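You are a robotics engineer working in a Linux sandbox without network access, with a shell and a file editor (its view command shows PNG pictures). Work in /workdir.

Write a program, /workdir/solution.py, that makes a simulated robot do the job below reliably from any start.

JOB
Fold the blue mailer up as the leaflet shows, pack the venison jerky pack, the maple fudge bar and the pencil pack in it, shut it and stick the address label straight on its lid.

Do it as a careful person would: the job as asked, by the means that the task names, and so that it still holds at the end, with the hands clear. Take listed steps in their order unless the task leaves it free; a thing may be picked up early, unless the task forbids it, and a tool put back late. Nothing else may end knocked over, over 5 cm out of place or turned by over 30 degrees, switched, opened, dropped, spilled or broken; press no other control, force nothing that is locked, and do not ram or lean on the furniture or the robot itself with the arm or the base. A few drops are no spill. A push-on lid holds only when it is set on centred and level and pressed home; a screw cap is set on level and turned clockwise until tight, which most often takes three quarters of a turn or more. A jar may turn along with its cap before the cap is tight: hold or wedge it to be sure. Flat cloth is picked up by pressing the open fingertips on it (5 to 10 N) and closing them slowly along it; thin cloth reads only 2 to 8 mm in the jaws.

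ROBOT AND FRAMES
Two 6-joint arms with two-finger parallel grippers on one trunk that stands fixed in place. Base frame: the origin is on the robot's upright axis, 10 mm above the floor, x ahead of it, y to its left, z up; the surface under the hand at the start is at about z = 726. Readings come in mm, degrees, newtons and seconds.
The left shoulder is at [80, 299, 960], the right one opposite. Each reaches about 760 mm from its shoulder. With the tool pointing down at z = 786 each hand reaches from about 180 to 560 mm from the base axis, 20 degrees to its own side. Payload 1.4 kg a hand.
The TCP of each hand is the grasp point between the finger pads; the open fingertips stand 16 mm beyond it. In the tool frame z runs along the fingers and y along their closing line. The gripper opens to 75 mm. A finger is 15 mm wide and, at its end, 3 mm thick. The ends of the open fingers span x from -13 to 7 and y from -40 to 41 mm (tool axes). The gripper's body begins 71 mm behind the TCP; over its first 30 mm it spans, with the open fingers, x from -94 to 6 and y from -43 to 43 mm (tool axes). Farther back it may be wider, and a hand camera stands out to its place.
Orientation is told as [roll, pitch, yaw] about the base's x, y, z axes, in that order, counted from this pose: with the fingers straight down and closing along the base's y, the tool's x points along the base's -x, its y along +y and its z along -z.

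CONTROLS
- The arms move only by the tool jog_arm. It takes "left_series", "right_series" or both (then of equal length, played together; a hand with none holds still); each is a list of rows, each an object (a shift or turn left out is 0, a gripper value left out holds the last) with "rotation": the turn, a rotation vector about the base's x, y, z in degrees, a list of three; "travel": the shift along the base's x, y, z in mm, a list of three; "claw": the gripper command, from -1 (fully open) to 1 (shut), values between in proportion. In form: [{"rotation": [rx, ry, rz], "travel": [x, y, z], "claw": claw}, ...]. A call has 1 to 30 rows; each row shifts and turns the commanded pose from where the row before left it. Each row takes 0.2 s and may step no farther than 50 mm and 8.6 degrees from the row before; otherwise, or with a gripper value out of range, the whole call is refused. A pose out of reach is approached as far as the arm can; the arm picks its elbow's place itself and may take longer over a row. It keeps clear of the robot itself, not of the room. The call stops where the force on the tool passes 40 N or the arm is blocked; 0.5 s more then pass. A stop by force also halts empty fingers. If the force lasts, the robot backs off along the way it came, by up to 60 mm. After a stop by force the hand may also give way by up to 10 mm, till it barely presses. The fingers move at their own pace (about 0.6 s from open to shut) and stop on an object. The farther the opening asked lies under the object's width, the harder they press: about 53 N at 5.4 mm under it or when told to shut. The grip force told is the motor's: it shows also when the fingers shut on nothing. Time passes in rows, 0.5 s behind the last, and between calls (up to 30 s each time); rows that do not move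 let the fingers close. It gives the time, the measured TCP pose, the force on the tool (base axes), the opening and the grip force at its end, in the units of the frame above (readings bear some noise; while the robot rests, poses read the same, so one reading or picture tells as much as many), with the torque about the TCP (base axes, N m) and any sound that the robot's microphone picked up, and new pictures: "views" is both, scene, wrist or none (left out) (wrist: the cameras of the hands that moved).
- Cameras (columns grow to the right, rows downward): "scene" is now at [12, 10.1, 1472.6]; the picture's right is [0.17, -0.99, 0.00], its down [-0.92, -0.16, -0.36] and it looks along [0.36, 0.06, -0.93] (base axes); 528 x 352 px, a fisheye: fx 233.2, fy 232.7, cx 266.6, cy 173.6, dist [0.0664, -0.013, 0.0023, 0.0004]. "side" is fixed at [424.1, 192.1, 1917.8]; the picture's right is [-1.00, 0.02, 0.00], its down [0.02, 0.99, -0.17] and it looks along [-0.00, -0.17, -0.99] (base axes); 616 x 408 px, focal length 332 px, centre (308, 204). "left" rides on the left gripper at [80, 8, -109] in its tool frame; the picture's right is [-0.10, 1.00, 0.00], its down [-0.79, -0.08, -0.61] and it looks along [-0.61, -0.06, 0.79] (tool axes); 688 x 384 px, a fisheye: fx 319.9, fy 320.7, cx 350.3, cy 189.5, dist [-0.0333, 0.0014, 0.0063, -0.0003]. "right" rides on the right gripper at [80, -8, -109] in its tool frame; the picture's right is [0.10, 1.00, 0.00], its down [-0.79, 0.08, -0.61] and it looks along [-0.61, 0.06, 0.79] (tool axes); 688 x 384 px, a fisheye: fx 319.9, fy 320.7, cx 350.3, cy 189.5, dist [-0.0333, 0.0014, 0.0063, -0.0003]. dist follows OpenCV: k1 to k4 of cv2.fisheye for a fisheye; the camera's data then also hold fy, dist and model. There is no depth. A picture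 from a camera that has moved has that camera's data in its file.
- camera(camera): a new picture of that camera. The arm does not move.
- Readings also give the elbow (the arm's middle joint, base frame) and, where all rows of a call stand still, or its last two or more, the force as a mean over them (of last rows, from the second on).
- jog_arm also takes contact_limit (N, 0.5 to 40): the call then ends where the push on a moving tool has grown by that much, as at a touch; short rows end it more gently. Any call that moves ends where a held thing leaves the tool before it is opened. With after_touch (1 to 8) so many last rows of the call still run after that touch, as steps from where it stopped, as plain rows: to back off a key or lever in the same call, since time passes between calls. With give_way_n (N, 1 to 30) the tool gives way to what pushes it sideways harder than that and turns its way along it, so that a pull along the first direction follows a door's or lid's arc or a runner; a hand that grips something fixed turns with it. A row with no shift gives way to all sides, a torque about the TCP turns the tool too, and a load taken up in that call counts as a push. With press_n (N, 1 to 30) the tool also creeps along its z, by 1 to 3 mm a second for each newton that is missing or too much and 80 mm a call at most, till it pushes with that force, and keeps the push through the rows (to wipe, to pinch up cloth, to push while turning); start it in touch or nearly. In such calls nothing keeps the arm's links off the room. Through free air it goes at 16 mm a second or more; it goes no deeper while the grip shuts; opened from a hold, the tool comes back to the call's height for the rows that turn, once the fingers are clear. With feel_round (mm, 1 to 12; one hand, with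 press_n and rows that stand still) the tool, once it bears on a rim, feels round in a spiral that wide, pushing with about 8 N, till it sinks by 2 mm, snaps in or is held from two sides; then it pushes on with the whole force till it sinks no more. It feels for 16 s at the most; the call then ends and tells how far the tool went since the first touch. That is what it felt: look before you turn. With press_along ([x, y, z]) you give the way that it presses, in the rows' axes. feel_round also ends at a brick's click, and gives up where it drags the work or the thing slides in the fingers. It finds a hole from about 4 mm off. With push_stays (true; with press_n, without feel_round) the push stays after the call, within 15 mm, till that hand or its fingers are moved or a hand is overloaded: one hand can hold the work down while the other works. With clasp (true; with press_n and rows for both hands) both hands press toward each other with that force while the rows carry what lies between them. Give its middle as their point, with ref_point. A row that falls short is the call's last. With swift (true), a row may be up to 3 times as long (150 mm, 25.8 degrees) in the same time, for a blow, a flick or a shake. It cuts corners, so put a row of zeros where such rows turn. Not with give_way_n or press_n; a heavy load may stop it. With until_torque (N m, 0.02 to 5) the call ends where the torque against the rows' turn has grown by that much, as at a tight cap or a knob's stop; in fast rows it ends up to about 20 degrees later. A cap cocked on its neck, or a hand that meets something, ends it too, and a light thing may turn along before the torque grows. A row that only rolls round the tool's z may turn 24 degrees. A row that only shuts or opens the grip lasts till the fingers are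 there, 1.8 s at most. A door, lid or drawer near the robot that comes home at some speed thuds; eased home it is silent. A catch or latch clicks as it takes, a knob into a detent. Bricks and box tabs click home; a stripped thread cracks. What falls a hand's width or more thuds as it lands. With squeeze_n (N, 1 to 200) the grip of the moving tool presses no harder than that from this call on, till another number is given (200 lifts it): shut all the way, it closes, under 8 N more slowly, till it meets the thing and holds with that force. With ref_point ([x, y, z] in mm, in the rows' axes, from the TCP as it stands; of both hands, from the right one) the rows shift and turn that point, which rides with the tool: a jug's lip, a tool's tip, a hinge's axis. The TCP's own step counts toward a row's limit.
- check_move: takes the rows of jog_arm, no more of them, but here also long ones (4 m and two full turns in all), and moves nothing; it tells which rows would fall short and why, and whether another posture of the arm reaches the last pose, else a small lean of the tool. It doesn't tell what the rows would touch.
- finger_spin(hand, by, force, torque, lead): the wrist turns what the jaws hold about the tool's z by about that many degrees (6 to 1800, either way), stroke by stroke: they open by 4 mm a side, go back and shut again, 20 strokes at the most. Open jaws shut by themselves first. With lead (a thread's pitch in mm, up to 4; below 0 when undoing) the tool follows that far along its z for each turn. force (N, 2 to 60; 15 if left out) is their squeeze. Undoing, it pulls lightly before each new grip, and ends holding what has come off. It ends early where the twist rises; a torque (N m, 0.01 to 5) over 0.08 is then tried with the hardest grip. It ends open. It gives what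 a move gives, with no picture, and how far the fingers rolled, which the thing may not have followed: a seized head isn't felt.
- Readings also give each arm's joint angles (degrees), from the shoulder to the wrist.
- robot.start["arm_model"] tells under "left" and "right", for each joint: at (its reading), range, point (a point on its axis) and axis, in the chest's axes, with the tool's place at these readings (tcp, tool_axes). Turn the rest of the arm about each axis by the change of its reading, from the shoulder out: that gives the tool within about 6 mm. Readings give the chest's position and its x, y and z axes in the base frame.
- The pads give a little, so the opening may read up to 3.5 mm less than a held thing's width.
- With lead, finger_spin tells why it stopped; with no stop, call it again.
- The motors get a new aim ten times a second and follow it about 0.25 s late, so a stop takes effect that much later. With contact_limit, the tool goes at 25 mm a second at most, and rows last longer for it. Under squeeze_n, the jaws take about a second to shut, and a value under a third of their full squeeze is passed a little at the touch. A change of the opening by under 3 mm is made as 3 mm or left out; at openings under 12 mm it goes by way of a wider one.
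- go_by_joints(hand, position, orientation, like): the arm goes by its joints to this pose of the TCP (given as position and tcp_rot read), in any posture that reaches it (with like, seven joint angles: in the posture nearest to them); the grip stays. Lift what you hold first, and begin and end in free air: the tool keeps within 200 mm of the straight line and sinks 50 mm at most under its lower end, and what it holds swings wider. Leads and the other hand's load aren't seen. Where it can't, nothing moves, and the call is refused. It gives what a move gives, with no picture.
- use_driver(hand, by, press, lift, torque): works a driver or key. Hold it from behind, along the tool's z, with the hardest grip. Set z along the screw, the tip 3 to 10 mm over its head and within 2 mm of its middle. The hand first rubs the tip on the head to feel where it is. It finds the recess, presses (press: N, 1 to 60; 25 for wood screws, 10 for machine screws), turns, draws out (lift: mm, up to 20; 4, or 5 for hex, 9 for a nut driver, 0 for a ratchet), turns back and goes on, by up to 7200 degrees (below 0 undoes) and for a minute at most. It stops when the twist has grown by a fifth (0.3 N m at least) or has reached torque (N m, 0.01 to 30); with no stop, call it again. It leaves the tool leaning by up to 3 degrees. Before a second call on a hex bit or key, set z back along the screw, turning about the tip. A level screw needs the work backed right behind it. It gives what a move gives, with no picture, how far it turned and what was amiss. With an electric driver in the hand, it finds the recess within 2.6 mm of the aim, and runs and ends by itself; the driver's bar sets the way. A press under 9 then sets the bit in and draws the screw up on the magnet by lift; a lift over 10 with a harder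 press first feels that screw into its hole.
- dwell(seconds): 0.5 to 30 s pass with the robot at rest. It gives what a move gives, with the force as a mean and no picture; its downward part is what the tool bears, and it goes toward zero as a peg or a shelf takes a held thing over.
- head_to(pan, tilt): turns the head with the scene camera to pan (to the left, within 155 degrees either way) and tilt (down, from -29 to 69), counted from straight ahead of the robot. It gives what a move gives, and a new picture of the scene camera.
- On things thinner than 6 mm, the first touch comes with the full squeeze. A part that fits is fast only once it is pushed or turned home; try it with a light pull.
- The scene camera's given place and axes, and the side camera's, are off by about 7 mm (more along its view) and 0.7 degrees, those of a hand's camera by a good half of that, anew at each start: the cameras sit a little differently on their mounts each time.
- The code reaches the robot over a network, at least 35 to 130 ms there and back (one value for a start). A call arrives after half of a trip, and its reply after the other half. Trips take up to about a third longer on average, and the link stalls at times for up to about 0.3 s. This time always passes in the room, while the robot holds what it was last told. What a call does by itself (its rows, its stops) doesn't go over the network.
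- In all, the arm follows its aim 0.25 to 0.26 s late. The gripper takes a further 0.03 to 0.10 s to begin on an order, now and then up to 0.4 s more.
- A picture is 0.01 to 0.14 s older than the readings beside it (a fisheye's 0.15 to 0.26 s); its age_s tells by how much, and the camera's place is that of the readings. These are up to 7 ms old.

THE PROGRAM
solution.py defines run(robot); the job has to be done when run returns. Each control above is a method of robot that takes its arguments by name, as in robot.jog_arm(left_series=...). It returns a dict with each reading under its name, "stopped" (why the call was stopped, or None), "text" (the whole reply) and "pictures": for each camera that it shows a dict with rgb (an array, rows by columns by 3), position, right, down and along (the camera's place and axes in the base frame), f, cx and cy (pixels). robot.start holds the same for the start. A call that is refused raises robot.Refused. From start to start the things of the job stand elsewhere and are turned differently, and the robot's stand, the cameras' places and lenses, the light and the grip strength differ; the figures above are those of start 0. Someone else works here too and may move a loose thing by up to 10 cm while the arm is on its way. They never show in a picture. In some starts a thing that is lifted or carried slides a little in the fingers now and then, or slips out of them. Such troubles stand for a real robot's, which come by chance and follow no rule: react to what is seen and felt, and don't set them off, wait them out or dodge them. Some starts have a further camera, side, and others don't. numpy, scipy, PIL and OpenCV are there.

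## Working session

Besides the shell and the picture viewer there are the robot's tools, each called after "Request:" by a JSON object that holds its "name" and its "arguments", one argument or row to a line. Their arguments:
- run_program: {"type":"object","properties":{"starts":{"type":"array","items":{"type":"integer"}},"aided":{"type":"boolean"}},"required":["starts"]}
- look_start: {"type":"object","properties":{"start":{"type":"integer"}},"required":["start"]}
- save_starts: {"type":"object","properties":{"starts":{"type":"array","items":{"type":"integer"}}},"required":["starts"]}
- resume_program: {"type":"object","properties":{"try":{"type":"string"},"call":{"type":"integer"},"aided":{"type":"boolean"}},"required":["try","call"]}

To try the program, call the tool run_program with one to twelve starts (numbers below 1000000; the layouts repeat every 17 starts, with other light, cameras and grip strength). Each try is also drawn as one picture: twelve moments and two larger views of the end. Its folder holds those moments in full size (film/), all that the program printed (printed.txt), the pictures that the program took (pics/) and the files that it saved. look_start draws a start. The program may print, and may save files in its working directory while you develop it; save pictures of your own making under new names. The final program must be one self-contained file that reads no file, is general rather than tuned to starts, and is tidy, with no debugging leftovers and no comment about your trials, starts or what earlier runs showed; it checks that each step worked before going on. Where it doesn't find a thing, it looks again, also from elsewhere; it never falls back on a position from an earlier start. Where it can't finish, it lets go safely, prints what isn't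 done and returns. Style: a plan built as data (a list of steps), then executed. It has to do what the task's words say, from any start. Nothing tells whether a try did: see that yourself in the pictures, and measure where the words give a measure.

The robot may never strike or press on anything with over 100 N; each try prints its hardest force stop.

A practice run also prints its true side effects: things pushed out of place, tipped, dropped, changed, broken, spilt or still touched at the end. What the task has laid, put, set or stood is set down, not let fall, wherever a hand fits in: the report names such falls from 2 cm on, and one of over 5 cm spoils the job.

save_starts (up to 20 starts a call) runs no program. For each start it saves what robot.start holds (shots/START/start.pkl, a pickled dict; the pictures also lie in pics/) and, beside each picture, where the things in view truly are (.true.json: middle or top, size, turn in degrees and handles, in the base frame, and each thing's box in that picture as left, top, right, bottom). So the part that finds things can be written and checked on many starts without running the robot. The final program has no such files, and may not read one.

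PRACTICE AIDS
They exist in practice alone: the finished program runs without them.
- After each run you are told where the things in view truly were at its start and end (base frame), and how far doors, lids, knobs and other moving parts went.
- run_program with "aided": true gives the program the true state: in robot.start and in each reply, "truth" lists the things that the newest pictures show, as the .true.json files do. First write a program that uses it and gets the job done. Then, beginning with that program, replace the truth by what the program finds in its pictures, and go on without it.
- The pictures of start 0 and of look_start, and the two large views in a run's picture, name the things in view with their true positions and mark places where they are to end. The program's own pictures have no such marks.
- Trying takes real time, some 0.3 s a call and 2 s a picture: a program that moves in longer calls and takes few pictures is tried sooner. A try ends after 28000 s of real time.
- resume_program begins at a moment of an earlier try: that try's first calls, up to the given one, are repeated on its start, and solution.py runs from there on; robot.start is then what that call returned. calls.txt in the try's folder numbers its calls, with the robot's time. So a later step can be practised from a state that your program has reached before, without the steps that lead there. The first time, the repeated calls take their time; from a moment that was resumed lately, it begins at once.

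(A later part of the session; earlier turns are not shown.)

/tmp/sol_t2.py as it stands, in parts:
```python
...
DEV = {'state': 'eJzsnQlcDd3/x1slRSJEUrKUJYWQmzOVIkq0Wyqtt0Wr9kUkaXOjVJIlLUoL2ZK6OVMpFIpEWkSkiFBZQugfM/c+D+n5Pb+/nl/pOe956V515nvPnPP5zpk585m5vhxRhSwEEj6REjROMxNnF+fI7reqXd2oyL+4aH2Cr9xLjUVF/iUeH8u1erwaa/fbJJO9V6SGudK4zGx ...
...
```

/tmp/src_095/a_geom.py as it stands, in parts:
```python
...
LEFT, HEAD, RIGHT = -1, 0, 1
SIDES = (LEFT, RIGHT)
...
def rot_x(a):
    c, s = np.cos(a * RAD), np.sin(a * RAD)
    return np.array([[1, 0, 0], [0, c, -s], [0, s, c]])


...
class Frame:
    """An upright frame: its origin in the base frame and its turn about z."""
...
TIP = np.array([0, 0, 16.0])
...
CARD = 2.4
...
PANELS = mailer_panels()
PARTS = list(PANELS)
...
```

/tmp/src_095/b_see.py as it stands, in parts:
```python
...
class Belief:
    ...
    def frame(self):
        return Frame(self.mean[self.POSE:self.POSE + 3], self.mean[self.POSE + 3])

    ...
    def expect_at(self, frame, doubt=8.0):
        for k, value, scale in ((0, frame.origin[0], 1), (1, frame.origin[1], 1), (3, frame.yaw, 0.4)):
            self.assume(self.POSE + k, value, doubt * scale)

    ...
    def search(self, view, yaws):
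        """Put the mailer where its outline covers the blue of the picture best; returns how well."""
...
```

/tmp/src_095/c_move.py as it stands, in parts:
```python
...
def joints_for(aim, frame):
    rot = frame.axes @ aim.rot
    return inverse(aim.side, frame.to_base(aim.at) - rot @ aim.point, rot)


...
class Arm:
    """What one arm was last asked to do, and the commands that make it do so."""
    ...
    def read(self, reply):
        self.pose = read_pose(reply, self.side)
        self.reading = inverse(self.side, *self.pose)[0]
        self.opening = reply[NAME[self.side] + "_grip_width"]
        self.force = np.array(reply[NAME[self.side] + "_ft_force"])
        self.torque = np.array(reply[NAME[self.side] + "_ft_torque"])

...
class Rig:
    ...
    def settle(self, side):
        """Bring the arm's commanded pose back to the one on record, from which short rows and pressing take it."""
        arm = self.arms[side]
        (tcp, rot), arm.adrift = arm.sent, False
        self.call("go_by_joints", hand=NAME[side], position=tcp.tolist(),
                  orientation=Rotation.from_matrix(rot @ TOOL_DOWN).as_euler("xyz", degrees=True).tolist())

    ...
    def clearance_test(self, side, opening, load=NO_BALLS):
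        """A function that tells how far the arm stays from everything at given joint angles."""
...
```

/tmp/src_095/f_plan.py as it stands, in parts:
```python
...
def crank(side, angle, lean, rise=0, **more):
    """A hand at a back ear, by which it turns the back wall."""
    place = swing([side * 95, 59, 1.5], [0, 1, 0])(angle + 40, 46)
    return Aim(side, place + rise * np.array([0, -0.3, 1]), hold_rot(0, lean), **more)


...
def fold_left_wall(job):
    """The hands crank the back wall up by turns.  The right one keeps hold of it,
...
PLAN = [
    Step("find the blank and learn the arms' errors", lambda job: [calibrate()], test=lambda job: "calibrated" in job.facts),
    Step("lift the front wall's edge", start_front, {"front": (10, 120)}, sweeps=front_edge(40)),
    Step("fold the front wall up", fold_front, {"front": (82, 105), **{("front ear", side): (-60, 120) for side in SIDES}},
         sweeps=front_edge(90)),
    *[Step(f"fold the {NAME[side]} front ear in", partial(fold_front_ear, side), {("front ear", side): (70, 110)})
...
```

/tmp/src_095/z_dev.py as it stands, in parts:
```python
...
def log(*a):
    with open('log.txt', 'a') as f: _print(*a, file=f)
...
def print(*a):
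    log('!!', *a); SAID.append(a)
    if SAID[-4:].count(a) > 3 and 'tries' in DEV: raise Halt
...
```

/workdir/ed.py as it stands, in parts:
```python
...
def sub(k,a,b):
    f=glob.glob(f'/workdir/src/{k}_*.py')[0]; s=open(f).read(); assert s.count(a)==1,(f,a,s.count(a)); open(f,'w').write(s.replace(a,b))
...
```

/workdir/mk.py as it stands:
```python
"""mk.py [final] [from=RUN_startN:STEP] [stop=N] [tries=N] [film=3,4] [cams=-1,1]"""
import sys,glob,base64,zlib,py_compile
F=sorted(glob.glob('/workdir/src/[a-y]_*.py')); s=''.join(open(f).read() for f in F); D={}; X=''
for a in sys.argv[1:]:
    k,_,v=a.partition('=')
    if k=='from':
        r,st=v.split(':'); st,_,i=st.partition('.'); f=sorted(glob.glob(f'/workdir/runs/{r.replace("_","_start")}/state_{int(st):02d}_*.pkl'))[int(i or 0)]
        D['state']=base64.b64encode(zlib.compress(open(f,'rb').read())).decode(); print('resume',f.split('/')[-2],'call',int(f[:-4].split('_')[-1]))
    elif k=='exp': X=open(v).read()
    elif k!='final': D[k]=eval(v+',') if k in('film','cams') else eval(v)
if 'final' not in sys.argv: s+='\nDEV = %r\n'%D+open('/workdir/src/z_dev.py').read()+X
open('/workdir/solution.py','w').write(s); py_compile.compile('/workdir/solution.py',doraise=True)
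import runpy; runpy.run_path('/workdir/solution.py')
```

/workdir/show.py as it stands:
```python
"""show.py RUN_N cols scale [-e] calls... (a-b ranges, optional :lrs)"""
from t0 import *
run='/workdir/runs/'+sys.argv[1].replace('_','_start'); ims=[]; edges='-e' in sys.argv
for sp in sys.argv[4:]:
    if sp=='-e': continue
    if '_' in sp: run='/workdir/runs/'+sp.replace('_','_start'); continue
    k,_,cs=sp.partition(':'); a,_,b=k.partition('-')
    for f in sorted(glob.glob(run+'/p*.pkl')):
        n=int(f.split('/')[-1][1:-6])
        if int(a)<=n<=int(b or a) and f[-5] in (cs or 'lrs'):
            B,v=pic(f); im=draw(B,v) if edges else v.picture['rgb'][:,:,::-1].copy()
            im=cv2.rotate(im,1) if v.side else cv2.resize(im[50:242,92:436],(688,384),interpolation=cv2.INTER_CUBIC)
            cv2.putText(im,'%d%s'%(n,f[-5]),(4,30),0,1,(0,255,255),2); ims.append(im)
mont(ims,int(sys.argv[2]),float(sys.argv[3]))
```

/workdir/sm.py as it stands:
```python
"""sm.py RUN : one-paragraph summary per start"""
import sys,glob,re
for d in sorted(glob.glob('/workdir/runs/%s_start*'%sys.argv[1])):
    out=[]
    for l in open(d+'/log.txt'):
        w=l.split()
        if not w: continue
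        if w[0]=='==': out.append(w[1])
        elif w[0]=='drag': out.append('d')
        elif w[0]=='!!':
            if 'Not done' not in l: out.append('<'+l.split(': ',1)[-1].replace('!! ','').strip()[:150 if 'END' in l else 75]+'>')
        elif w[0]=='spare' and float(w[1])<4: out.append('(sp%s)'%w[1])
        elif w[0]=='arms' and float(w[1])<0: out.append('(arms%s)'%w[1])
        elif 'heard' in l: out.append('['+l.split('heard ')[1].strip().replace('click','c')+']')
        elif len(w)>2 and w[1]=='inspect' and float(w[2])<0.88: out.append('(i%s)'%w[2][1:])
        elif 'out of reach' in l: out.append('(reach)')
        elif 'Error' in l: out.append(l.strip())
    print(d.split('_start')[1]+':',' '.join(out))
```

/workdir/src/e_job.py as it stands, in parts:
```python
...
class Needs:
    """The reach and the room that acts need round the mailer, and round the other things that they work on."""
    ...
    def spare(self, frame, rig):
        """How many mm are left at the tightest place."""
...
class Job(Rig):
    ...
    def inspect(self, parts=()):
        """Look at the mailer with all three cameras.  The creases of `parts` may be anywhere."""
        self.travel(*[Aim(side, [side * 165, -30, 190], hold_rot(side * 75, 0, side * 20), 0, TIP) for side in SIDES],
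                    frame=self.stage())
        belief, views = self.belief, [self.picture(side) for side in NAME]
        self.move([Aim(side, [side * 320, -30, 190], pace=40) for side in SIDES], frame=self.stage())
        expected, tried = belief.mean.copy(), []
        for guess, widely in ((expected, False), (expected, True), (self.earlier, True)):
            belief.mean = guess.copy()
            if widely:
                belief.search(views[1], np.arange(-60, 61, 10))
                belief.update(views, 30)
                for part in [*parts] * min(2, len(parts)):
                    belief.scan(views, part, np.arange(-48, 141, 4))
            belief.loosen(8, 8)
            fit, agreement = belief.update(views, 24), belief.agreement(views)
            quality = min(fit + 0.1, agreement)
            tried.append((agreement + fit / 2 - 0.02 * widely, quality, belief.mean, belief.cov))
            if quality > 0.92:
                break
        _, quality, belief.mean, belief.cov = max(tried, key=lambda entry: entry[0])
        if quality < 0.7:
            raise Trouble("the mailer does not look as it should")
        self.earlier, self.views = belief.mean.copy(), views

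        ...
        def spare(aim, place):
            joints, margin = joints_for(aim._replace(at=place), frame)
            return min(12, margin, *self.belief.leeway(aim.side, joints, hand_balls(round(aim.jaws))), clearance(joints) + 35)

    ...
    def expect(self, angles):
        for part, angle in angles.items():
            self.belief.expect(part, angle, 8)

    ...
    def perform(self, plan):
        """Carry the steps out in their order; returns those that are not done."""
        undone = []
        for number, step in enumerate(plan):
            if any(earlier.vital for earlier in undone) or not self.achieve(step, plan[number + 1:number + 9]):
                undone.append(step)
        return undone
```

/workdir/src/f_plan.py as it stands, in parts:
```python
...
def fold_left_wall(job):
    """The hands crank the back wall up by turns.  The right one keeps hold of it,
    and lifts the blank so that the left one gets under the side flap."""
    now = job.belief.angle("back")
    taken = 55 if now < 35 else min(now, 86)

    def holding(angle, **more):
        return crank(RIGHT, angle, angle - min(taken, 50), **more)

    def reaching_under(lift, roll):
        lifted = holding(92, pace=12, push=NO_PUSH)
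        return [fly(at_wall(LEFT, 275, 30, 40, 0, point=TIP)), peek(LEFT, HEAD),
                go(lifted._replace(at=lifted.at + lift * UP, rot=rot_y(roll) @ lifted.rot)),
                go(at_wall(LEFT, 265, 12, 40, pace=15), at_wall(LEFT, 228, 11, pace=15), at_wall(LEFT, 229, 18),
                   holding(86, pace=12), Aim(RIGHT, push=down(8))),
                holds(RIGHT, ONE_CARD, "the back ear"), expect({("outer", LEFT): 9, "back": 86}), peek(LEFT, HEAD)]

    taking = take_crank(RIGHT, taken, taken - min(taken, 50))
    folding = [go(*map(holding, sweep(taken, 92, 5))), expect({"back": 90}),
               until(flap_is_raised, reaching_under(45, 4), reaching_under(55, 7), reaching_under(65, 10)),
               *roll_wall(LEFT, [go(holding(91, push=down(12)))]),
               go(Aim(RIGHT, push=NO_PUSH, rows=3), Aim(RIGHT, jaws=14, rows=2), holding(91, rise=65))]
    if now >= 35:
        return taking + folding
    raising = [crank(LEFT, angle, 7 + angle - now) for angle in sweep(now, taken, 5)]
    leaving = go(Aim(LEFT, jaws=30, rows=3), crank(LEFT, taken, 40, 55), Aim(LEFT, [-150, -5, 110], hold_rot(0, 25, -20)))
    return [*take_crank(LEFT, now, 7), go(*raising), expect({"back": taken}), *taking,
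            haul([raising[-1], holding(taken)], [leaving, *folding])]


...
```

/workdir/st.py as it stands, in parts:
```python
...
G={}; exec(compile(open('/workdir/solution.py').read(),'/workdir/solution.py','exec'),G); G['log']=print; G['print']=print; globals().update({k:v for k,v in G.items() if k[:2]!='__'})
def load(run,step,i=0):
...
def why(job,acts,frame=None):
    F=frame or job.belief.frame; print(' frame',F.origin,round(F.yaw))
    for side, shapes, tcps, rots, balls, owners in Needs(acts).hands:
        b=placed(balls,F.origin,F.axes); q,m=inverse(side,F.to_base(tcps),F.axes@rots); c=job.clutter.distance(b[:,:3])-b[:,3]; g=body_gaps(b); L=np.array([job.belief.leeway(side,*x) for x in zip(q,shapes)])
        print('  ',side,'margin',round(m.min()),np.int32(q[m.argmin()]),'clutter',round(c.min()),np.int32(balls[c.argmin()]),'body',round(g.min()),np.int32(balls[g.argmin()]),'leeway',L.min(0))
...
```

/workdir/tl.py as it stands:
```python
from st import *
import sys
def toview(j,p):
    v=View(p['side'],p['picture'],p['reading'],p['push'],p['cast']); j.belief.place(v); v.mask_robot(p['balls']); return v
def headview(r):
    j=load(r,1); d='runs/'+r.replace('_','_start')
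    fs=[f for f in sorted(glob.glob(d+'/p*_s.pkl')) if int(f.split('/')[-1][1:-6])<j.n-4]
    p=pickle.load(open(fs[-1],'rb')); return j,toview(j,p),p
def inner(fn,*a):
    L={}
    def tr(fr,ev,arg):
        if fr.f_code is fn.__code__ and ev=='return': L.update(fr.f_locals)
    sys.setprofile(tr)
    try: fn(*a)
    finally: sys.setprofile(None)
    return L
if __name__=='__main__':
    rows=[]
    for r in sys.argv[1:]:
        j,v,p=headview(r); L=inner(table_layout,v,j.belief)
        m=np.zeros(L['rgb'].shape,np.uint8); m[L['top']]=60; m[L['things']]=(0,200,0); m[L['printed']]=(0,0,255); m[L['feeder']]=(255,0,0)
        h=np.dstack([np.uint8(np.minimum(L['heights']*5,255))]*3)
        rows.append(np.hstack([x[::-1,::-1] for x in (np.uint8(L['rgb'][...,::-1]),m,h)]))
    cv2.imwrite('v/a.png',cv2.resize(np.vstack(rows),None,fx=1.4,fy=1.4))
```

```bash
cd /workdir && cat > /tmp/t.py <<'EOF'
import glob,re
o=[]
for d in sorted(glob.glob('runs/0[89]*_start*/log.txt')):
    t=open(d).read()
    m=re.search(r'== 9 .*?(?=\n== 1|\Z)',t,re.S)
    if not m: continue
    L=m[0].split('\n')
    for i,l in enumerate(L):
        g=re.search(r' r \[(\S+) (\S+) (\S+)\] err.* g ([\d.]+)$',l)
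        if g and 72<float(g[3])<90 and float(g[4])<4 and 'blue' in L[i-1]:
            o.append(d[5:8]+'_'+d[14:18]+' '+L[i-1].split(' t')[1].strip()); break
print(len(o)); print('; '.join(x[4:] for x in o[-48:]))
EOF
python3 /tmp/t.py; python3 show.py 095_2041 3 0.7 273-278:ls 286-288:ls
```

```text
55
55/l 21 row=3 bw=71; 58/l 22 row=4 bw=71 l=-2; 61/l 21 row=4 bw=71; 63/l 22 row=3 bw=71; 69/l 22 row=4 bw=70; 70/l 24 rbe=90 bw=69 l=-3; 71/l 21 row=4 bw=71; 80/l 22 row=3 bw=70; 81/l 21 row=3 bw=71; 82/l 21 rbe=88 row=4 bw=72 l=-2; 83/l 21 row=3 bw=71; 84/l 22 rbe=89 row=3 bw=71; 97/l 23 row=4 bw=70; 1004 22 row=4 bw=71; 1007 22 row=3 bw=71; 1010 22 row=4 bw=70; 1011 21 row=3 bw=71; 1012 21 row=3 bw=69; 1015 23 row=3 bw=70; 1016 21 row=4 bw=71; 2000 22 row=3 bw=68; 2001 19 row=2 bw=73 l=-2; 2002 21 row=3 bw=71; 2003 22 rbe=88 row=4 bw=71; 2005 23 rbe=88 row=3 bw=69; 2006 22 row=4 bw=70; 2008 21 row=3 bw=70; 2009 20 row=3 bw=72; 2012 22 row=3 bw=71; 2029 22 row=4 bw=70; 2000 19 row=3 bw=72; 2001 23 row=3 bw=70; 2004 22 row=3 bw=71 l=-2; 2007 23 row=4 bw=70 l=-2; 2010 21 row=3 bw=71; 2011 22 row=3 bw=71; 2014 23 row=3 bw=70; 2016 23 row=4 bw=70 l=-2; 2018 22 row=3 bw=70; 2025 21 row=4 bw=71; 2031 23 row=4 bw=70; 2032 21 row=3 bw=71; 2033 22 rbe=89 row=3 bw=71; 2036 22 row=4 bw=71; 2037 22 row=3 bw=71; 2041 5 rbe=77 bw=44; 2042 22 row=4 bw=70; 2044 20 row=4 bw=72 l=-2
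```

View /workdir/v/a.png

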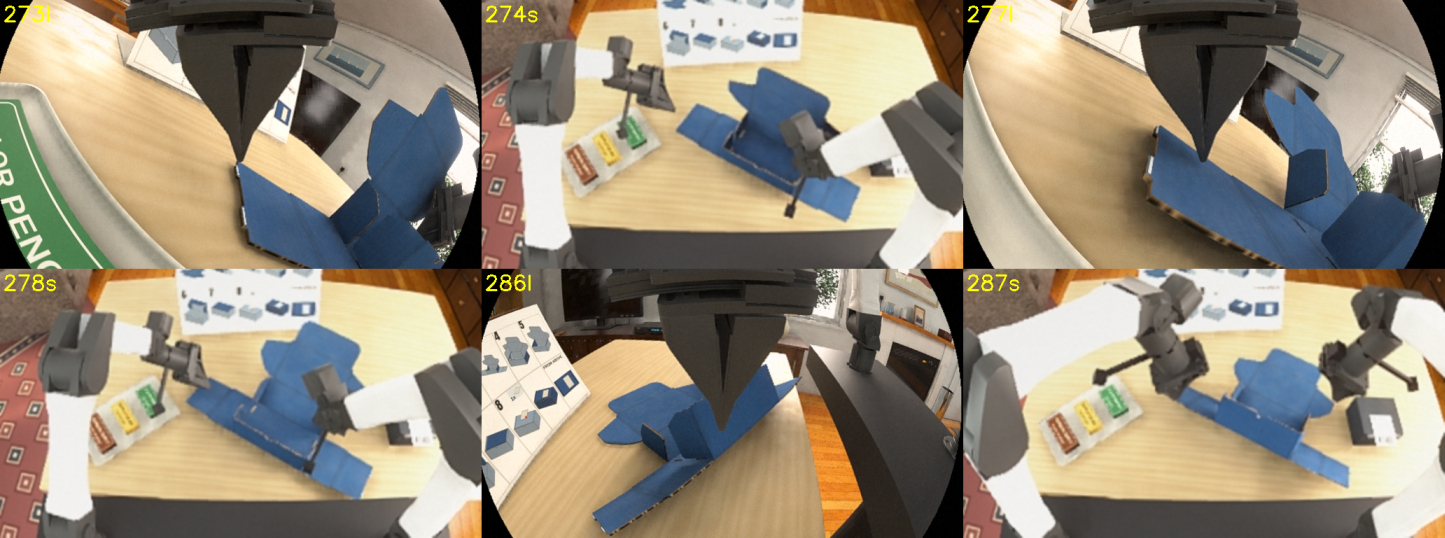

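```bash
cd /workdir && sed -n '/the mailer/,$p' src/a_geom.py | sed -n '/^CARD/,$p'; sed -n '/^class Belief/,$p' src/b_see.py
```

```text
CARD = 2.4
Panel = namedtuple("Panel", "parent pivot axis outline cut")


def mailer_panels():
    """The blank's panels.  An outline runs anticlockwise; 'c' marks its cut edges."""
    def across(*half):
        return [*half, *[(-u, v) for u, v in reversed(half)]]

    middle = {
        "base": (None, (0, 0), (0, 0), across((98.2, -59), (98.2, 59)), "...."),
        "front": ("base", (0, -59), (-1, 0), across((96, -131.5), (96, -59)), "...c"),
        "back": ("base", (0, 59), (1, 0), across((96, 59), (96, 132)), "...."),
        "lid": ("back", (0, 132), (1, 0), across((88, 132), (88, 246.5)), "...."),
        "tuck": ("lid", (0, 246.5), (1, 0), across((82.3, 246.5), (82.3, 291), (77.5, 305), (63, 311.7)), "ccccccc."),
    }
    paired = {
        "front ear": ("front", 95, [(95, -129.4), (124, -128.3), (150, -114), (150, -60.4), (95, -60.4)], "cccc."),
        "back ear": ("back", 95, [(95, 60.4), (150, 60.4), (150, 114), (124, 128.3), (95, 129.4)], "cccc."),
        "wing": ("lid", 87, [(87, 134), (97, 136), (110, 141.5), (122, 149.5), (138, 166), (151, 184),
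                             (151, 218), (87, 239.7)], "ccccccc."),
        "outer": ("base", 98.2, [(98.2, -60.4), (171.2, -60.4), (171.2, 60.4), (98.2, 60.4)], "c.c."),
        "ridge": ("outer", 171.2, [(171.2, -60.4), (178, -56), (178, 56), (171.2, 60.4)], "c.c."),
        "inner": ("ridge", 178, [(178, -56), (248.3, -53.5), (248.3, 53.5), (178, 56)], "ccc."),
    }
    panels = {name: Panel(parent, np.array([*pivot, 0.0]), np.array([*axis, 0.0]), np.array(outline), cut)
              for name, (parent, pivot, axis, outline, cut) in middle.items()}
    for side, (name, (parent, u, outline, cut)) in itertools.product(SIDES, paired.items()):
        if side == LEFT:
            outline, cut = [(-a, b) for a, b in reversed(outline)], cut[-2::-1] + cut[-1]
        panels[name, side] = Panel((parent, side) if parent in paired else parent, np.array([side * u, 0.0, 0]),
                                   np.array([0.0, -side, 0]), np.array(outline), cut)
    return panels


PANELS = mailer_panels()
PARTS = list(PANELS)
COVERS = {"base": lattice([-62, -20, 0], [62, 34, 50], 130),  # where the packs and the label come to hide the blue
          "lid": lattice([-16, 142, -2], [58, 240, -2], 130)}


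def edge_samples():
    """Points along all panel edges: panel number, place, outward normal, whether cut."""
    rows = []
    for number, (name, panel) in enumerate(PANELS.items()):
        for a, b, kind in zip(panel.outline, np.roll(panel.outline, -1, axis=0), panel.cut):
            length, (du, dv) = norm(b - a), unit(b - a)
            for s in np.linspace(3.5, length - 3.5, int(length / 5.5)) if length > 10 else ():
                u, v = a + s * np.array([du, dv])
                notch = name == "front" and abs(u) < 13
                tab = abs(u) > 247 and 19 < abs(v) < 45
                if not (notch or tab):
                    rows.append((number, u, v, 0, dv, -du, 0, kind == "c"))
    rows = np.array(rows)
    return rows[:, 0].astype(int), rows[:, 1:4], rows[:, 4:7], rows[:, 7] > 0


EDGE_PANEL, EDGE_POINT, EDGE_NORMAL, EDGE_CUT = edge_samples()


def panel_poses(frame, angles):
    """For each panel the turn and shift that take the flat blank's points to the base frame."""
    rots, offsets = [frame.axes], [frame.origin + [0, 0, CARD / 2]]
    for name, angle in zip(PARTS[1:], angles):
        panel = PANELS[name]
        parent = PARTS.index(panel.parent)
        fold = from_rotvec(panel.axis * angle)
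        rots.append(rots[parent] @ fold)
        offsets.append(offsets[parent] + rots[parent] @ (panel.pivot - fold @ panel.pivot))
    return np.array(rots), np.array(offsets)


def card_points(rots, offsets):
    """Points spread over all panels."""
    points = []
    for panel, rot, offset in zip(PANELS.values(), rots, offsets):
        low, high = panel.outline.min(0), panel.outline.max(0)
        points.append(offset + lattice(low, high, 14) @ rot[:, :2].T)
    return np.vstack(points)


def card_depth(eye, rays, rots, offsets):
    """How far each ray goes till it meets a panel; infinite where it meets none."""
    depth = np.full(len(rays), np.inf)
    for panel, rot, offset in zip(PANELS.values(), rots, offsets):
        start, way = (eye - offset) @ rot, rays @ rot
        along = -start[2] / (way[:, 2] + 1e-12)
        hit = start[:2] + along[:, None] * way[:, :2]
        sides = np.roll(panel.outline, -1, axis=0) - panel.outline
        outward = sides[:, ::-1] * [1, -1]
        inside = (hit @ outward.T <= (panel.outline * outward).sum(1)).all(1) & (along > 0)
        depth = np.where(inside, np.minimum(depth, along), depth)
    return depth

class Belief:
    """A Kalman filter over the errors of arms and cameras and the state of the mailer.

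    Each camera has 28 entries: the 21 errors of its arm (see error_terms), the shift
    and turn of its mount and the bias of its edges.  They are followed by the
    mailer's x, y, z and yaw and by the angles of its creases.
    """
    CAMERA = 28
    POSE = 3 * CAMERA
    CREASES = POSE + 4
    SIZE = CREASES + len(PARTS) - 1
    WOBBLE = np.array([0.8, 0.8, 0.8, 0.18, 0.18, 0.18])

    def __init__(self, mounts):
        self.mounts = mounts
        self.mean = np.r_[np.zeros(self.POSE), 360, 0, 735, -90, np.zeros(len(PARTS) - 1)]
        hand = np.r_[0.4, 0.4, 0.7, 3.5, 1.2, 2.5, 0.01, 0.02, 0.06, 0.15, 0.3, 0.2, 0.01, 0.01, 0.01, 0.08, 0.08, 0.08,
                     4, 4, 3, 3, 3, 6, 0.5, 0.5, 0.5, 0.2]
        head = np.r_[np.ones(21), 6, 6, 12, 0.7, 0.7, 0.7, 0.2]
        spread = np.diag(np.r_[hand, head, hand, 30, 30, 30, 5, np.full(len(PARTS) - 1, 0.05)])
        for side in SIDES:
            first = self.CAMERA * (side + 1)
            self.mean[first + 6:first + 18] = 0, 0.04, 0.11, 0.22, 0.1, 0.1, 0, 0, 0, 0.08, 0.07, 0.05
            spread[first + 18:first + 21, first:first + 6] = -jacobian(forward(side, MID_POSTURE))[:3] * hand[:6]
        self.cov = spread @ spread.T

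    @property
    def frame(self):
        return Frame(self.mean[self.POSE:self.POSE + 3], self.mean[self.POSE + 3])

    @property
    def table(self):
        return self.mean[self.POSE + 2]

    def slot(self, part):
        return self.CREASES + PARTS.index(part) - 1

    def angle(self, part):
        return self.mean[self.slot(part)]

    def poses(self):
        return panel_poses(self.frame, self.mean[self.CREASES:])

    def assume(self, slot, value, doubt):
        self.mean[slot] = value
        self.cov[slot, :] = self.cov[:, slot] = 0
        self.cov[slot, slot] = doubt ** 2

    def expect(self, part, angle, doubt):
        self.assume(self.slot(part), angle, doubt)

    def expect_at(self, frame, doubt=8.0):
        for k, value, scale in ((0, frame.origin[0], 1), (1, frame.origin[1], 1), (3, frame.yaw, 0.4)):
            self.assume(self.POSE + k, value, doubt * scale)

    def loosen(self, place, angle):
        self.expect_at(self.frame, place)
        for part in PARTS[1:]:
            self.expect(part, self.angle(part), angle if abs(self.angle(part)) > 3 else 0.5)

    def fix_errors(self):
        for slot in [*range(self.POSE), self.POSE + 2]:
            self.assume(slot, self.mean[slot], 1e-3)

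    def errors(self, side):
        return self.mean[self.CAMERA * (side + 1):][:self.CAMERA]

    def error_terms(self, side, joints, push):
        """How much each joint is ahead of its reading per unit of each error: per joint
        an offset, a bend under load and a play, and then a shift of the whole hand."""
        arm = forward(side, joints)
        loads = joint_loads(arm, push)
        shift = np.linalg.pinv(jacobian(arm))[:, :3]
        shift /= max(1, abs(shift @ self.errors(side)[18:21]).max() / 8.6)
        return np.hstack([np.eye(6), np.diag(loads), np.diag(np.tanh(loads / 0.05)), shift])

    def to_reading(self, side, joints, push):
        return joints - self.error_terms(side, joints, push) @ self.errors(side)[:21]

    def from_reading(self, side, reading, push):
        joints = reading
        for _ in range(6):
            joints = joints + reading - self.to_reading(side, joints, push)
        return joints

    def leeway(self, side, joints, hand):
        """The mm that a posture leaves to the joints' ends and to the robot's body, in truth and as the robot reads it."""
        reading = self.to_reading(side, joints, np.zeros(3))
        balls = np.vstack([placed(hand, *forward(side, angles)[:2]) for angles in (joints, reading)])
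        return joint_margin(reading), body_gaps(balls).min() - 3

    def place(self, view):
        """Put the view's camera where it is believed to be; returns its twist per entry."""
        own, twists = self.errors(view.side), np.zeros((6, self.CAMERA))
        if view.side == HEAD:
            eye, axes = given_pose(view.picture)
        else:
            joints = self.from_reading(view.side, view.reading, view.push)
            arm = forward(view.side, joints)
            eye, axes = arm.tcp + arm.rot @ self.mounts[view.side][0], arm.rot @ self.mounts[view.side][1]
            twists[:, :21] = turns(arm.axes, arm.points) @ self.error_terms(view.side, joints, view.push)
        mount = own[21:27] + view.wobble
        view.eye, view.axes = eye + axes @ mount[:3], axes @ from_rotvec(mount[3:])
        twists[:, 21:27] = np.hstack([shifts(axes.T), turns(axes.T, view.eye)])
        return twists

    def search(self, view, yaws):
        """Put the mailer where its outline covers the blue of the picture best; returns how well."""
        score = np.float32(np.where(view.card, 1, -1) * view.clear)
        bordered = cv2.copyMakeBorder(score, *[80] * 4, cv2.BORDER_CONSTANT)

        def outline(pose):
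            return view.outline_mask(*panel_poses(Frame([*pose[:2], self.table], pose[2]), self.mean[self.CREASES:]))

        def cover(pose):
            return score[outline(pose)].sum()

        def slid(yaw):
            mask = np.uint8(outline([*self.frame.origin[:2], yaw]))
            x, y, width, height = cv2.boundingRect(mask)
            match = cv2.matchTemplate(bordered, np.float32(mask[y:y + height, x:x + width]), cv2.TM_CCORR)
            shift = np.subtract(cv2.minMaxLoc(match)[3], (x + 80, y + 80))
            return np.array([*view.on_level(view.project(self.frame.origin) + shift, self.table)[:2], yaw])

        guesses = sorted(map(slid, self.frame.yaw + yaws), key=cover)[-6:]
        best = max((climb(cover, guess, [24, 24, 8], 1) for guess in guesses), key=cover)
        self.expect_at(Frame([*best[:2], self.table], wrap(best[2] + 90) - 90), 15)
        return score[outline(best)].mean()

    def agreement(self, views):
        """The share of the blue and of the mailer's outline that lie on each other."""
        poses = self.poses()
        masks = [(view.expected_blue(*poses), view.card) for view in views]
        return (sum((a & b).sum() for a, b in masks) + 500) / (sum((a | b).sum() for a, b in masks) + 500)

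    def scan(self, views, part, angles):
        """Set a crease to the angle that the pictures bear out best."""
        expected, scores = self.angle(part), []
        for angle in angles:
            self.mean[self.slot(part)] = angle
            found = np.concatenate([view.match_edges(*self.poses(), 3)[3] for view in views])
            edges = np.nansum(1.3 - (found / 4) ** 2) - 0.3 * len(found)
            scores.append(edges + 1000 * self.agreement(views) - 0.05 * abs(angle - expected))
        self.expect(part, angles[np.argmax(scores)], 4)

    def panel_twists(self, rots, offsets):
        twists = np.zeros((len(PARTS), 6, self.SIZE - self.POSE))
        twists[0, :, :4] = np.hstack([shifts(np.eye(3)), turns([0, 0, 1.0], offsets[0])])
        for k, panel in enumerate(PANELS.values()):
            if panel.parent:
                twists[k] = twists[PARTS.index(panel.parent)]
                twists[k, :, 3 + k] = turns(rots[k] @ panel.axis, offsets[k] + rots[k] @ panel.pivot)[:, 0]
        return twists

    def update(self, views, reach=16.0):
        """Fit the state to the card's edges in the views; returns the share of edges that fit."""
        prior = np.r_[self.mean, np.zeros(6 * len(views))]
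        firmness = np.diag(np.r_[np.zeros(self.SIZE), np.tile(self.WOBBLE ** -2, len(views))])
        firmness[:self.SIZE, :self.SIZE] = np.linalg.inv(self.cov)
        state = np.concatenate([self.mean] + [view.wobble for view in views])
        for pixels in np.r_[reach, np.geomspace(reach, 2.5, int(2.5 * np.log(reach / 2.5)) + 2), 2.5]:
            rots, offsets = self.poses()
            panel_twists = self.panel_twists(rots, offsets)
            normal, pull = firmness.copy(), firmness @ (prior - state)
            fits = []
            for number, view in enumerate(views):
                camera_twists = self.place(view)
                index, points, gain, found = view.match_edges(
                    rots, offsets, max(2, pixels / 3) if view.side == HEAD else pixels)
                miss = found - self.errors(view.side)[27]
                noise = np.hypot(0.4, 0.5 * norm(gain))
                fits.append(abs(miss) < 2.5 * noise)
                wrench = np.hstack([np.cross(points, gain), gain])
                first = self.CAMERA * (view.side + 1)
                slopes = np.zeros((len(index), len(state)))
                slopes[:, first:first + self.CAMERA] = -wrench @ camera_twists
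                slopes[:, first + 27] = 1
                slopes[:, self.POSE:self.SIZE] = np.einsum("ni,nij->nj", wrench, panel_twists[EDGE_PANEL[index]])
                slopes[:, self.SIZE + 6 * number:][:, :6] = slopes[:, first + 21:first + 27]
                spread = np.maximum(noise, pixels / (12 if view.side == HEAD else 4))
                weight = np.nan_to_num(0.3 / (spread ** 2 + miss ** 2 / 2))
                normal += slopes.T @ (slopes * weight[:, None])
                pull += slopes.T @ (weight * np.nan_to_num(miss))
            state += np.linalg.solve(normal, pull)
            self.mean = state[:self.SIZE].copy()
            for view, wobble in zip(views, state[self.SIZE:].reshape(-1, 6)):
                view.wobble = wobble.copy()
        self.cov = np.linalg.inv(normal)[:self.SIZE, :self.SIZE]
        for view in views:
            self.place(view)
        fits = np.concatenate(fits)
        return fits.sum() / max(len(fits), 30)

    def try_update(self, views, reach, least):
        """Update, but only if at least that share of the edges then fits."""
        before = self.mean.copy(), self.cov
        fitted = self.update(views, reach) >= least
        if not fitted:
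            self.mean, self.cov = before
        return fitted


def read_pose(reply, side):
    rot = Rotation.from_euler("xyz", reply[NAME[side] + "_tcp_rot"], degrees=True).as_matrix() @ TOOL_DOWN
    return np.array(reply[NAME[side] + "_position"], float), rot
```

```bash
cd /workdir && cat > /tmp/e1.py <<'EOF'
from ed import *
sub('a','''    """For each panel the turn and shift that take the flat blank's points to the base frame."""
    rots, offsets = [frame.axes], [frame.origin + [0, 0, CARD / 2]]
    for name, angle in zip(PARTS[1:], angles):
''','''    """For each panel the turn and shift that take the flat blank's points to the base frame."""
    rots, offsets, angles = [frame.axes], [frame.origin + [0, 0, CARD / 2]], dict(zip(PARTS[1:], angles))
    if angles["back"] < TIPPED:
        rots[0] = frame.axes @ rot_x(angles["back"])
        offsets[0] += (frame.axes - rots[0]) @ PANELS["back"].pivot
        angles["back"] *= -1
    for name, angle in angles.items():
''')
sub('a','''PARTS = list(PANELS)
''','''PARTS = list(PANELS)
TIPPED = -5  # an angle of the back crease below this means that the back wall lies flat and the floor is raised
''')
sub('b','''        return twists

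    def update''','''        if self.angle("back") < TIPPED:
            back = PARTS.index("back")
            twists[:, :, 3 + back] = twists[back, :, 3 + back] - twists[:, :, 3 + back]
        return twists

    def update''')
sub('e','''        for guess, widely in ((expected, False), (expected, True), (self.earlier, True)):
            belief.mean = guess.copy()
''','''        half_raised = [(self.earlier, {"back": angle}, True) for angle in (-38, 48) if "back" in parts]
        for guess, angles, widely in ((expected, {}, False), (expected, {}, True), (self.earlier, {}, True), *half_raised):
            belief.mean = guess.copy()
            self.expect(angles)
''')
sub('f','''    now = job.belief.angle("back")
    taken = 55''','''    now = max(0, job.belief.angle("back"))
    taken = 55''')
EOF
./py /tmp/e1.py; python3 mk.py from=095_2041:9 at=284 stop=12; sed -n '60,114p' src/z_dev.py | cut -c1-260
cat > /tmp/t.py <<'EOF'
from tl import *
j=load('095_2041',9); d='runs/095_start2041/'
P={p['side']:p for p in [pickle.load(open(f,'rb')) for f in glob.glob(d+'p28[678]_*.pkl')]}
j.picture=lambda s:toview(j,P[s]); j.travel=j.move=lambda *a,**k:None
j.belief.mean=P[LEFT]['mean'].copy()
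L=inner(G['_Job'].inspect,j,{'back':0,('outer',LEFT):0})
for t in L['tried']: print(round(t[0],2),round(t[1],2),np.round(t[2][84:],0))
print(j.belief.frame.origin,j.belief.angle('back'))
acts=fold_left_wall(j); print(Needs(acts).spare(j.belief.frame,j)); why(j,acts)
c=j.clearance_test(LEFT,34)
for lean in (7,0,-7,-14): print(lean,[(round(c(q)),round(float(m))) for q,m in [joints_for(crank(LEFT,0,lean,r,point=TIP),j.belief.frame) for r in (55,30,0)]])
EOF
./py /tmp/t.py
```

```text
resume 095_start2041 call 241
        try: super().inspect(*a)
        finally: self.report('inspect %.2f' % self.belief.agreement(self.views or []))
    def spot(self, thing, view):
        f = super().spot(thing, view); t = self.T.get(thing.name)
        log('  ', self.n, 'spot', thing.name[:5], NAME[view.side][0], f and (np.r_[f.origin[:2] - t['centre'][:2], wrap(f.yaw - t['yaw'], 180)] if t else np.r_[f.origin, f.yaw])); return f
    def settle(self, side):
        if 'travel' in [f.name for f in traceback.extract_stack()]: log('!! settle', NAME[side], self.n, self.arms[side].lag)
        super().settle(side)
    def shift(self, c):
        log('   drag to', c.end.origin, round(c.end.yaw), 'bow', c.bow); super().shift(c)
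    def haul(self, aims, acts):
        bp = self.better_place
        def f(n, e):
            g = bp(n, e); F = g.end if g else self.belief.frame
            if g: log('   drag to', F.origin, '%.0fH' % F.yaw, 'bow', g.bow)
            log('   spare %.0f' % n[0].spare(F, self), 'lying %.0f' % self.clutter.distance(card_points(*panel_poses(F, self.belief.mean[88:]))).min()); del self.better_place; return g
        self.better_place = f; super().haul(aims, acts)
    def make_room(self, coming):
        super().make_room(coming); log('   spare %.0f' % Needs(coming[0].acts(self), coming[0].sweeps).spare(self.belief.frame, self), 'lying %.0f' % self.clutter.distance(card_points(*self.belief.poses())).min())
    def perform(self, plan):
        left = super().perform(plan); T = self.T
        if T:
            F = Frame(T['blue mailer']['centre'], T['blue mailer']['yaw'])
            log('!! END t%.0f clicks %d' % (self.t, self.clicks), *['%s%s y%.0f t%s' % (n.name[:3], np.int32(F.to_local(np.array(T[n.name]['centre']))).tolist(), wrap(T[n.name]['yaw'] - F.yaw, 180), T[n.name]['tilt']) for n in [*PACKS, LABEL]], *['%s=%.0f' % (
        return left
    def attempt(self, step, later):
        self.cur = PLAN.index(step)
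        S = {k: v for k, v in vars(self).items() if k not in ('robot', 'views', 'arms', 'belief', 'places', 'facts', 'taken', 'set_down')}; S['facts'] = [getattr(f, 'name', f) for f in self.facts]
        S['clutter'] = np.int16(self.clutter.heights); S['T'] = dict(self.T)
        pickle.dump((S, vars(self.belief), {s: {**vars(a), 'wanted': tuple(a.wanted)} for s, a in self.arms.items()}, {k.name: (f.origin, f.yaw) for k, f in self.places.items()}), open('state_%02d_%03d.pkl' % (self.cur, self.n), 'wb'))
        log('== %d %s  call %d t%.0f' % (self.cur, step.name, self.n, self.t))
        if self.cur >= DEV.get('stop', 99): raise Halt
        TRIES[self.cur] = TRIES.get(self.cur, 0) + 1
        if TRIES[self.cur] > DEV.get('tries', 19) + 2 * ('pack' in step.name): raise Halt
        super().attempt(step, later)
FIT = [0]; TRIES = {}
_update = Belief.update
def _upd(self, *a):
    FIT[0] = _update(self, *a); return FIT[0]
Belief.update = _upd
def restore(job, state):
    S, B, A, P = state; vars(job).update(S); vars(job.belief).update(B); job.clutter = Clutter(job.clutter, job.belief.table)
    for s in SIDES: vars(job.arms[s]).update(A[s]); job.arms[s].wanted = Row(*A[s]['wanted'])
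    N = {t.name: t for t in [*PACKS, LABEL]}; job.places = {N[k]: Frame(*f) for k, f in P.items()}; job.facts = {N.get(f, f) for f in job.facts}; job.taken = None; job.set_down = set(job.facts); job.attempts = 0; job.clicks = DEV.get('clicks', job.clicks)
_run = run
def run(robot):
    try:
        if 'state' not in DEV: return _run(robot)
        job = Job.__new__(Job); job.robot = robot; job.belief = Belief(None); job.arms = {s: Arm.__new__(Arm) for s in SIDES}; job.views = type('V', (list,), {'__bool__': lambda s: True})(); job.earlier = None
        restore(job, pickle.loads(zlib.decompress(base64.b64decode(DEV['state']))))
        job.earlier = job.belief.mean.copy()
        if 'experiment' in globals(): return experiment(job)
        for step in job.perform(PLAN[DEV.get('at', job.cur):]): print('Not done:', step.name)
    except Halt: log('!! halt')
    except Exception: log(traceback.format_exc()); _print("CRASHED, see log.txt")
0.63 0.42 [ 405. -143.  728. -120.   63.   96.    0.    0.   82.   91.    0.   -1.    1.    1.   91.   82.    0.   -1.    0.    0.]
1.01 0.52 [ 368. -125.  728. -120.   86.  -27.   -0.    0.   82.   87.    0.   -0.    1.    1.   78.   85.    0.   -0.    0.    1.]
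0.96 0.48 [ 374. -128.  728. -120.   86.  -24.    0.    1.   82.   87.   -0.   -0.    1.    1.   77.   85.    0.   -0.    1.    1.]
1.41 0.95 [ 346. -114.  728. -119.   84.  -38.   -0.    0.   82.   87.   -0.    0.    1.    1.   80.   85.    0.    0.    1.    1.]
[ 346.2 -113.6  728.3] -38.36657333268025
-40.8826382886939
 frame [ 346.2 -113.6  728.3] -119
   -1 margin -41 [41 83 13 75 91 12] clutter 153 [-123  156  145   20] body 92 [ -95 -150  206   35] leeway [-12.6  83.6]
   1 margin 91 [ 13  13 120  42  93  42] clutter 94 [123 124 130  12] body 93 [ 95 -38 180  24] leeway [93.8 86.9]
7 [(11, -34), (9, -36), (5, -41)]
0 [(2, -63), (5, -66), (-4, -71)]
-7 [(-4, -92), (-8, -95), (-14, -101)]
-14 [(-9, -119), (-9, -123), (-14, -129)]
```

```bash
cd /workdir && cat > exp/t3.py <<'EOF'
def experiment(job):
    job.arms = {s: Arm(s, job.robot.start) for s in SIDES}; job.n = DEV['n']; job.confirmed = None
    for s in SIDES: job.settle(s)
    job.belief.expect_at(Frame([383, -108, 0], -120)); job.expect({'back': 86}); job.views = None
    for step in job.perform(PLAN[9:]): print('Not done:', step.name)
EOF
python3 mk.py from=095_2041:9 stop=13 exp=exp/t3.py n=289
```

```text
resume 095_start2041 call 241
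```

Request:
{"name": "resume_program", "arguments": {
  "try": "095_start2041",
  "call": 289,
  "aided": true
}}

```text
start 2041: the program ran to its end; ended at 814 s after 103 calls; force stops 0; side effects: none; picture: runs/096_start2041/film.png
truly, at the start (base frame, mm): blue mailer middle [377.0, -14.0, 731.0], turned -138.0 degrees; venison jerky pack middle [362.0, 382.0, 742.0], turned -142.0 degrees; blue mailer inside top [380.0, -17.0, 733.0], turned -138.0 degrees; maple fudge bar middle [410.0, 317.0, 742.0], turned -144.0 degrees; pencil pack middle [457.0, 253.0, 742.0], turned -146.0 degrees; address label middle [345.0, -442.0, 805.0], turned -89.0 degrees; blue mailer right outer wall middle [277.0, -105.0, 731.0], turned to -0.0 degrees (shut 90.0, open 0.0); blue mailer right back ear middle [351.0, -166.0, 731.0], turned to 0.0 degrees (shut 90.0, open 0.0); blue mailer right wall top middle [248.0, -132.0, 731.0], turned to 0.0 degrees (shut 90.0, open 0.0); blue mailer right inner wall middle [219.0, -158.0, 731.0], turned to 0.0 degrees (shut 90.0, open 0.0); blue mailer right front ear middle [224.0, -26.0, 731.0], turned to -0.0 degrees (shut 90.0, open 0.0); blue mailer back wall middle [441.0, -85.0, 731.0], turned to -0.0 degrees (shut 90.0, open 0.0); blue mailer front wall middle [313.0, 56.0, 731.0], turned to 0.0 degrees (shut 90.0, open 0.0); blue mailer right lid wing middle [420.0, -231.0, 731.0], turned to 0.0 degrees (shut 90.0, open 0.0); treat tray middle [410.0, 317.0, 734.0], turned -144.0 degrees; blue mailer left front ear middle [404.0, 137.0, 731.0], turned to -0.0 degrees (shut 90.0, open 0.0)
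truly, at the end (base frame, mm): blue mailer middle [413.0, -42.0, 731.0], turned -100.0 degrees; venison jerky pack middle [362.0, 382.0, 742.0], turned -142.0 degrees; blue mailer inside top [417.0, -43.0, 733.0], turned -100.0 degrees; maple fudge bar middle [410.0, 317.0, 742.0], turned -144.0 degrees; pencil pack middle [457.0, 253.0, 742.0], turned -146.0 degrees; address label middle [345.0, -442.0, 805.0], turned -89.0 degrees; label feeder middle [386.0, -442.0, 767.0], turned -89.0 degrees; treat tray middle [410.0, 317.0, 734.0], turned -144.0 degrees; blue mailer right lid wing middle [451.0, -166.0, 862.0], turned to 0.2 degrees (shut 90.0, open 0.0); blue mailer left lid wing middle [493.0, 59.0, 862.0], turned to -0.7 degrees (shut 90.0, open 0.0); blue mailer left wall top middle [430.0, 51.0, 804.0], turned to 88.8 degrees (shut 90.0, open 0.0); blue mailer right wall top middle [396.0, -136.0, 804.0], turned to 92.4 degrees (shut 90.0, open 0.0); blue mailer left front ear middle [397.0, 57.0, 767.0], turned to 89.5 degrees (shut 90.0, open 0.0); blue mailer left outer wall middle [431.0, 55.0, 768.0], turned to 89.6 degrees (shut 90.0, open 0.0); blue mailer right outer wall middle [395.0, -139.0, 768.0], turned to 89.6 degrees (shut 90.0, open 0.0); blue mailer left inner wall middle [429.0, 48.0, 768.0], turned to 90.6 degrees (shut 90.0, open 0.0)
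truly, parts that move: blue mailer right outer wall turns from 90 (shut) to 0 (open) degrees: -0 at the start, -0 to 90.3 on the way, 89.6 at the end; blue mailer right back ear turns from 90 (shut) to 0 (open) degrees: 0 at the start, 0 to 147.1 on the way, 89.5 at the end; blue mailer right wall top turns from 90 (shut) to 0 (open) degrees: 0 at the start, 0 to 99.2 on the way, 92.4 at the end; blue mailer right inner wall turns from 90 (shut) to 0 (open) degrees: 0 at the start, 0 to 100.6 on the way, 87 at the end; blue mailer right front ear turns from 90 (shut) to 0 (open) degrees: -0 at the start, -27.9 to 142.9 on the way, 89.5 at the end; blue mailer back wall turns from 90 (shut) to 0 (open) degrees: -0 at the start, -0 to 92.3 on the way, 89.7 at the end; blue mailer front wall turns from 90 (shut) to 0 (open) degrees: 0 at the start, 0 to 147 on the way, 89 at the end; blue mailer right lid wing turns from 90 (shut) to 0 (open) degrees: 0 at the start, -1.5 to 0.4 on the way, 0.2 at the end
```

```bash
cd /workdir && python3 sm.py 096; grep -v "^ *[0-9]* t[0-9]* [lr] " runs/096_start2041/log.txt | cut -c1-150 | sed 's/  */ /g' | head -44
```

```text
2041: 9 d [c, c] (reach) <settle left 348 [ 0.5  0.3 -1.3]> 11 d [c, c] 13 <halt>
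 290 blue[357, -120, 768] y-119 t38 rfe=81 rbe=86
 297 inspect 0.95 [ 346. -113.7 728.3 -119.4] err [-11. 6.3 -38.7 -0.4] bw -38/-0 fit 0.96
== 9 fold the back wall and the left wall call 297 t591
 drag to [370.7 -84.6 728.3] -77 bow [-24.5 0. 0. ]
 298 bw=39
 301 peek [ 346.8 -113.8 728.3 -119.5] err [-10.2 6.2 -38.7 -0.5] bw -39/39 fit 0.97
 302 blue[346, -114, 740] y-119 t8 bw=12
 303 blue[353, -99, 731] y-91 t0 bw=-0
 304 blue[360, -95, 731] y-87 t0
 305 blue[360, -94, 738] y-87 t6 bw=6
 313 inspect 0.94 [359.9 -94.6 728.3 -87.1] err [-0.1 -0.6 -8.7 -0.1] bw -6/6 fit 0.94
 spare 34 lying 20
 315 peek [361.2 -93.5 728.3 -87.1] err [ 1.2 0.5 -8.7 -0.1] bw -5/6 fit 0.86
 317 blue[360, -95, 738] y-87 t6 lbe=90
 318 blue[360, -94, 738] y-87 t6
 319 blue[362, -95, 731] y-88 t0 bw=56
 321 peek [361.3 -95.3 728.3 -87.9] err [-0.7 -0.3 -1.7 0.1] fit 0.92
 323 rbe=90
 spare 14 lying 18
 325 lbe=88
 326 blue[365, -96, 732] y-90 t0 rbe=89 bw=92
 327 blue[364, -96, 732] y-90 t0
 329 peek [364.1 -95.2 728.3 -89.5] err [ 0.1 0.8 -2.7 0.5] fit 0.95
 330 blue[367, -94, 760] y-90 t22 row=4 bw=70
 331 blue[365, -102, 731] y-90 t0 rbe=92 liw=5 row=0 lwt=5 bw=87 low=8
 333 peek [ 363.3 -101.2 728.3 -89.7] err [-1.7 0.8 -1.7 0.3] lwt 1/5 liw 1/5 rbe 86/92 fit 0.93
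 334 blue[365, -103, 731] y-90 t0 liw=8 lwt=11 low=90 lfe=90
 335 liw=14 lwt=21
 336 blue[364, -104, 731] y-89 t0 lwt=36 lbe=90
 337 lwt=67
 338 rbe=91
 339 blue[364, -105, 731] y-90 t0 liw=80 lwt=81
 340 blue[364, -106, 732] y-90 t0 liw=110 lwt=70
 341 blue[364, -106, 731] y-90 t0 liw=98 lwt=82 heard click, click
 342 ["left hand out of reach, approached as far as the arm can: row 1 (row 1: the arm can't take that pose from this posture; short by 0.0 mm an
 343 liw=89 lwt=91
 347 blue[364, -105, 731] y-90 t0 rbe=86
 348 bw=91 fw=88
!! settle left 348 [ 0.5 0.3 -1.3]
 354 inspect 0.94 [ 363.5 -104.2 728.3 -90. ] err [-0.5 0.8 -1.7 -0. ] fit 0.94
== 11 fold the right wall call 354 t723
 drag to [413.6 -46.2 728.3] -100 bow [0. 0. 0.]
 356 peek [ 364.1 -102.9 728.3 -89.9] err [ 0.1 2.1 -1.7 0.1] fit 0.89
 358 blue[364, -103, 731] y-90 t0
```

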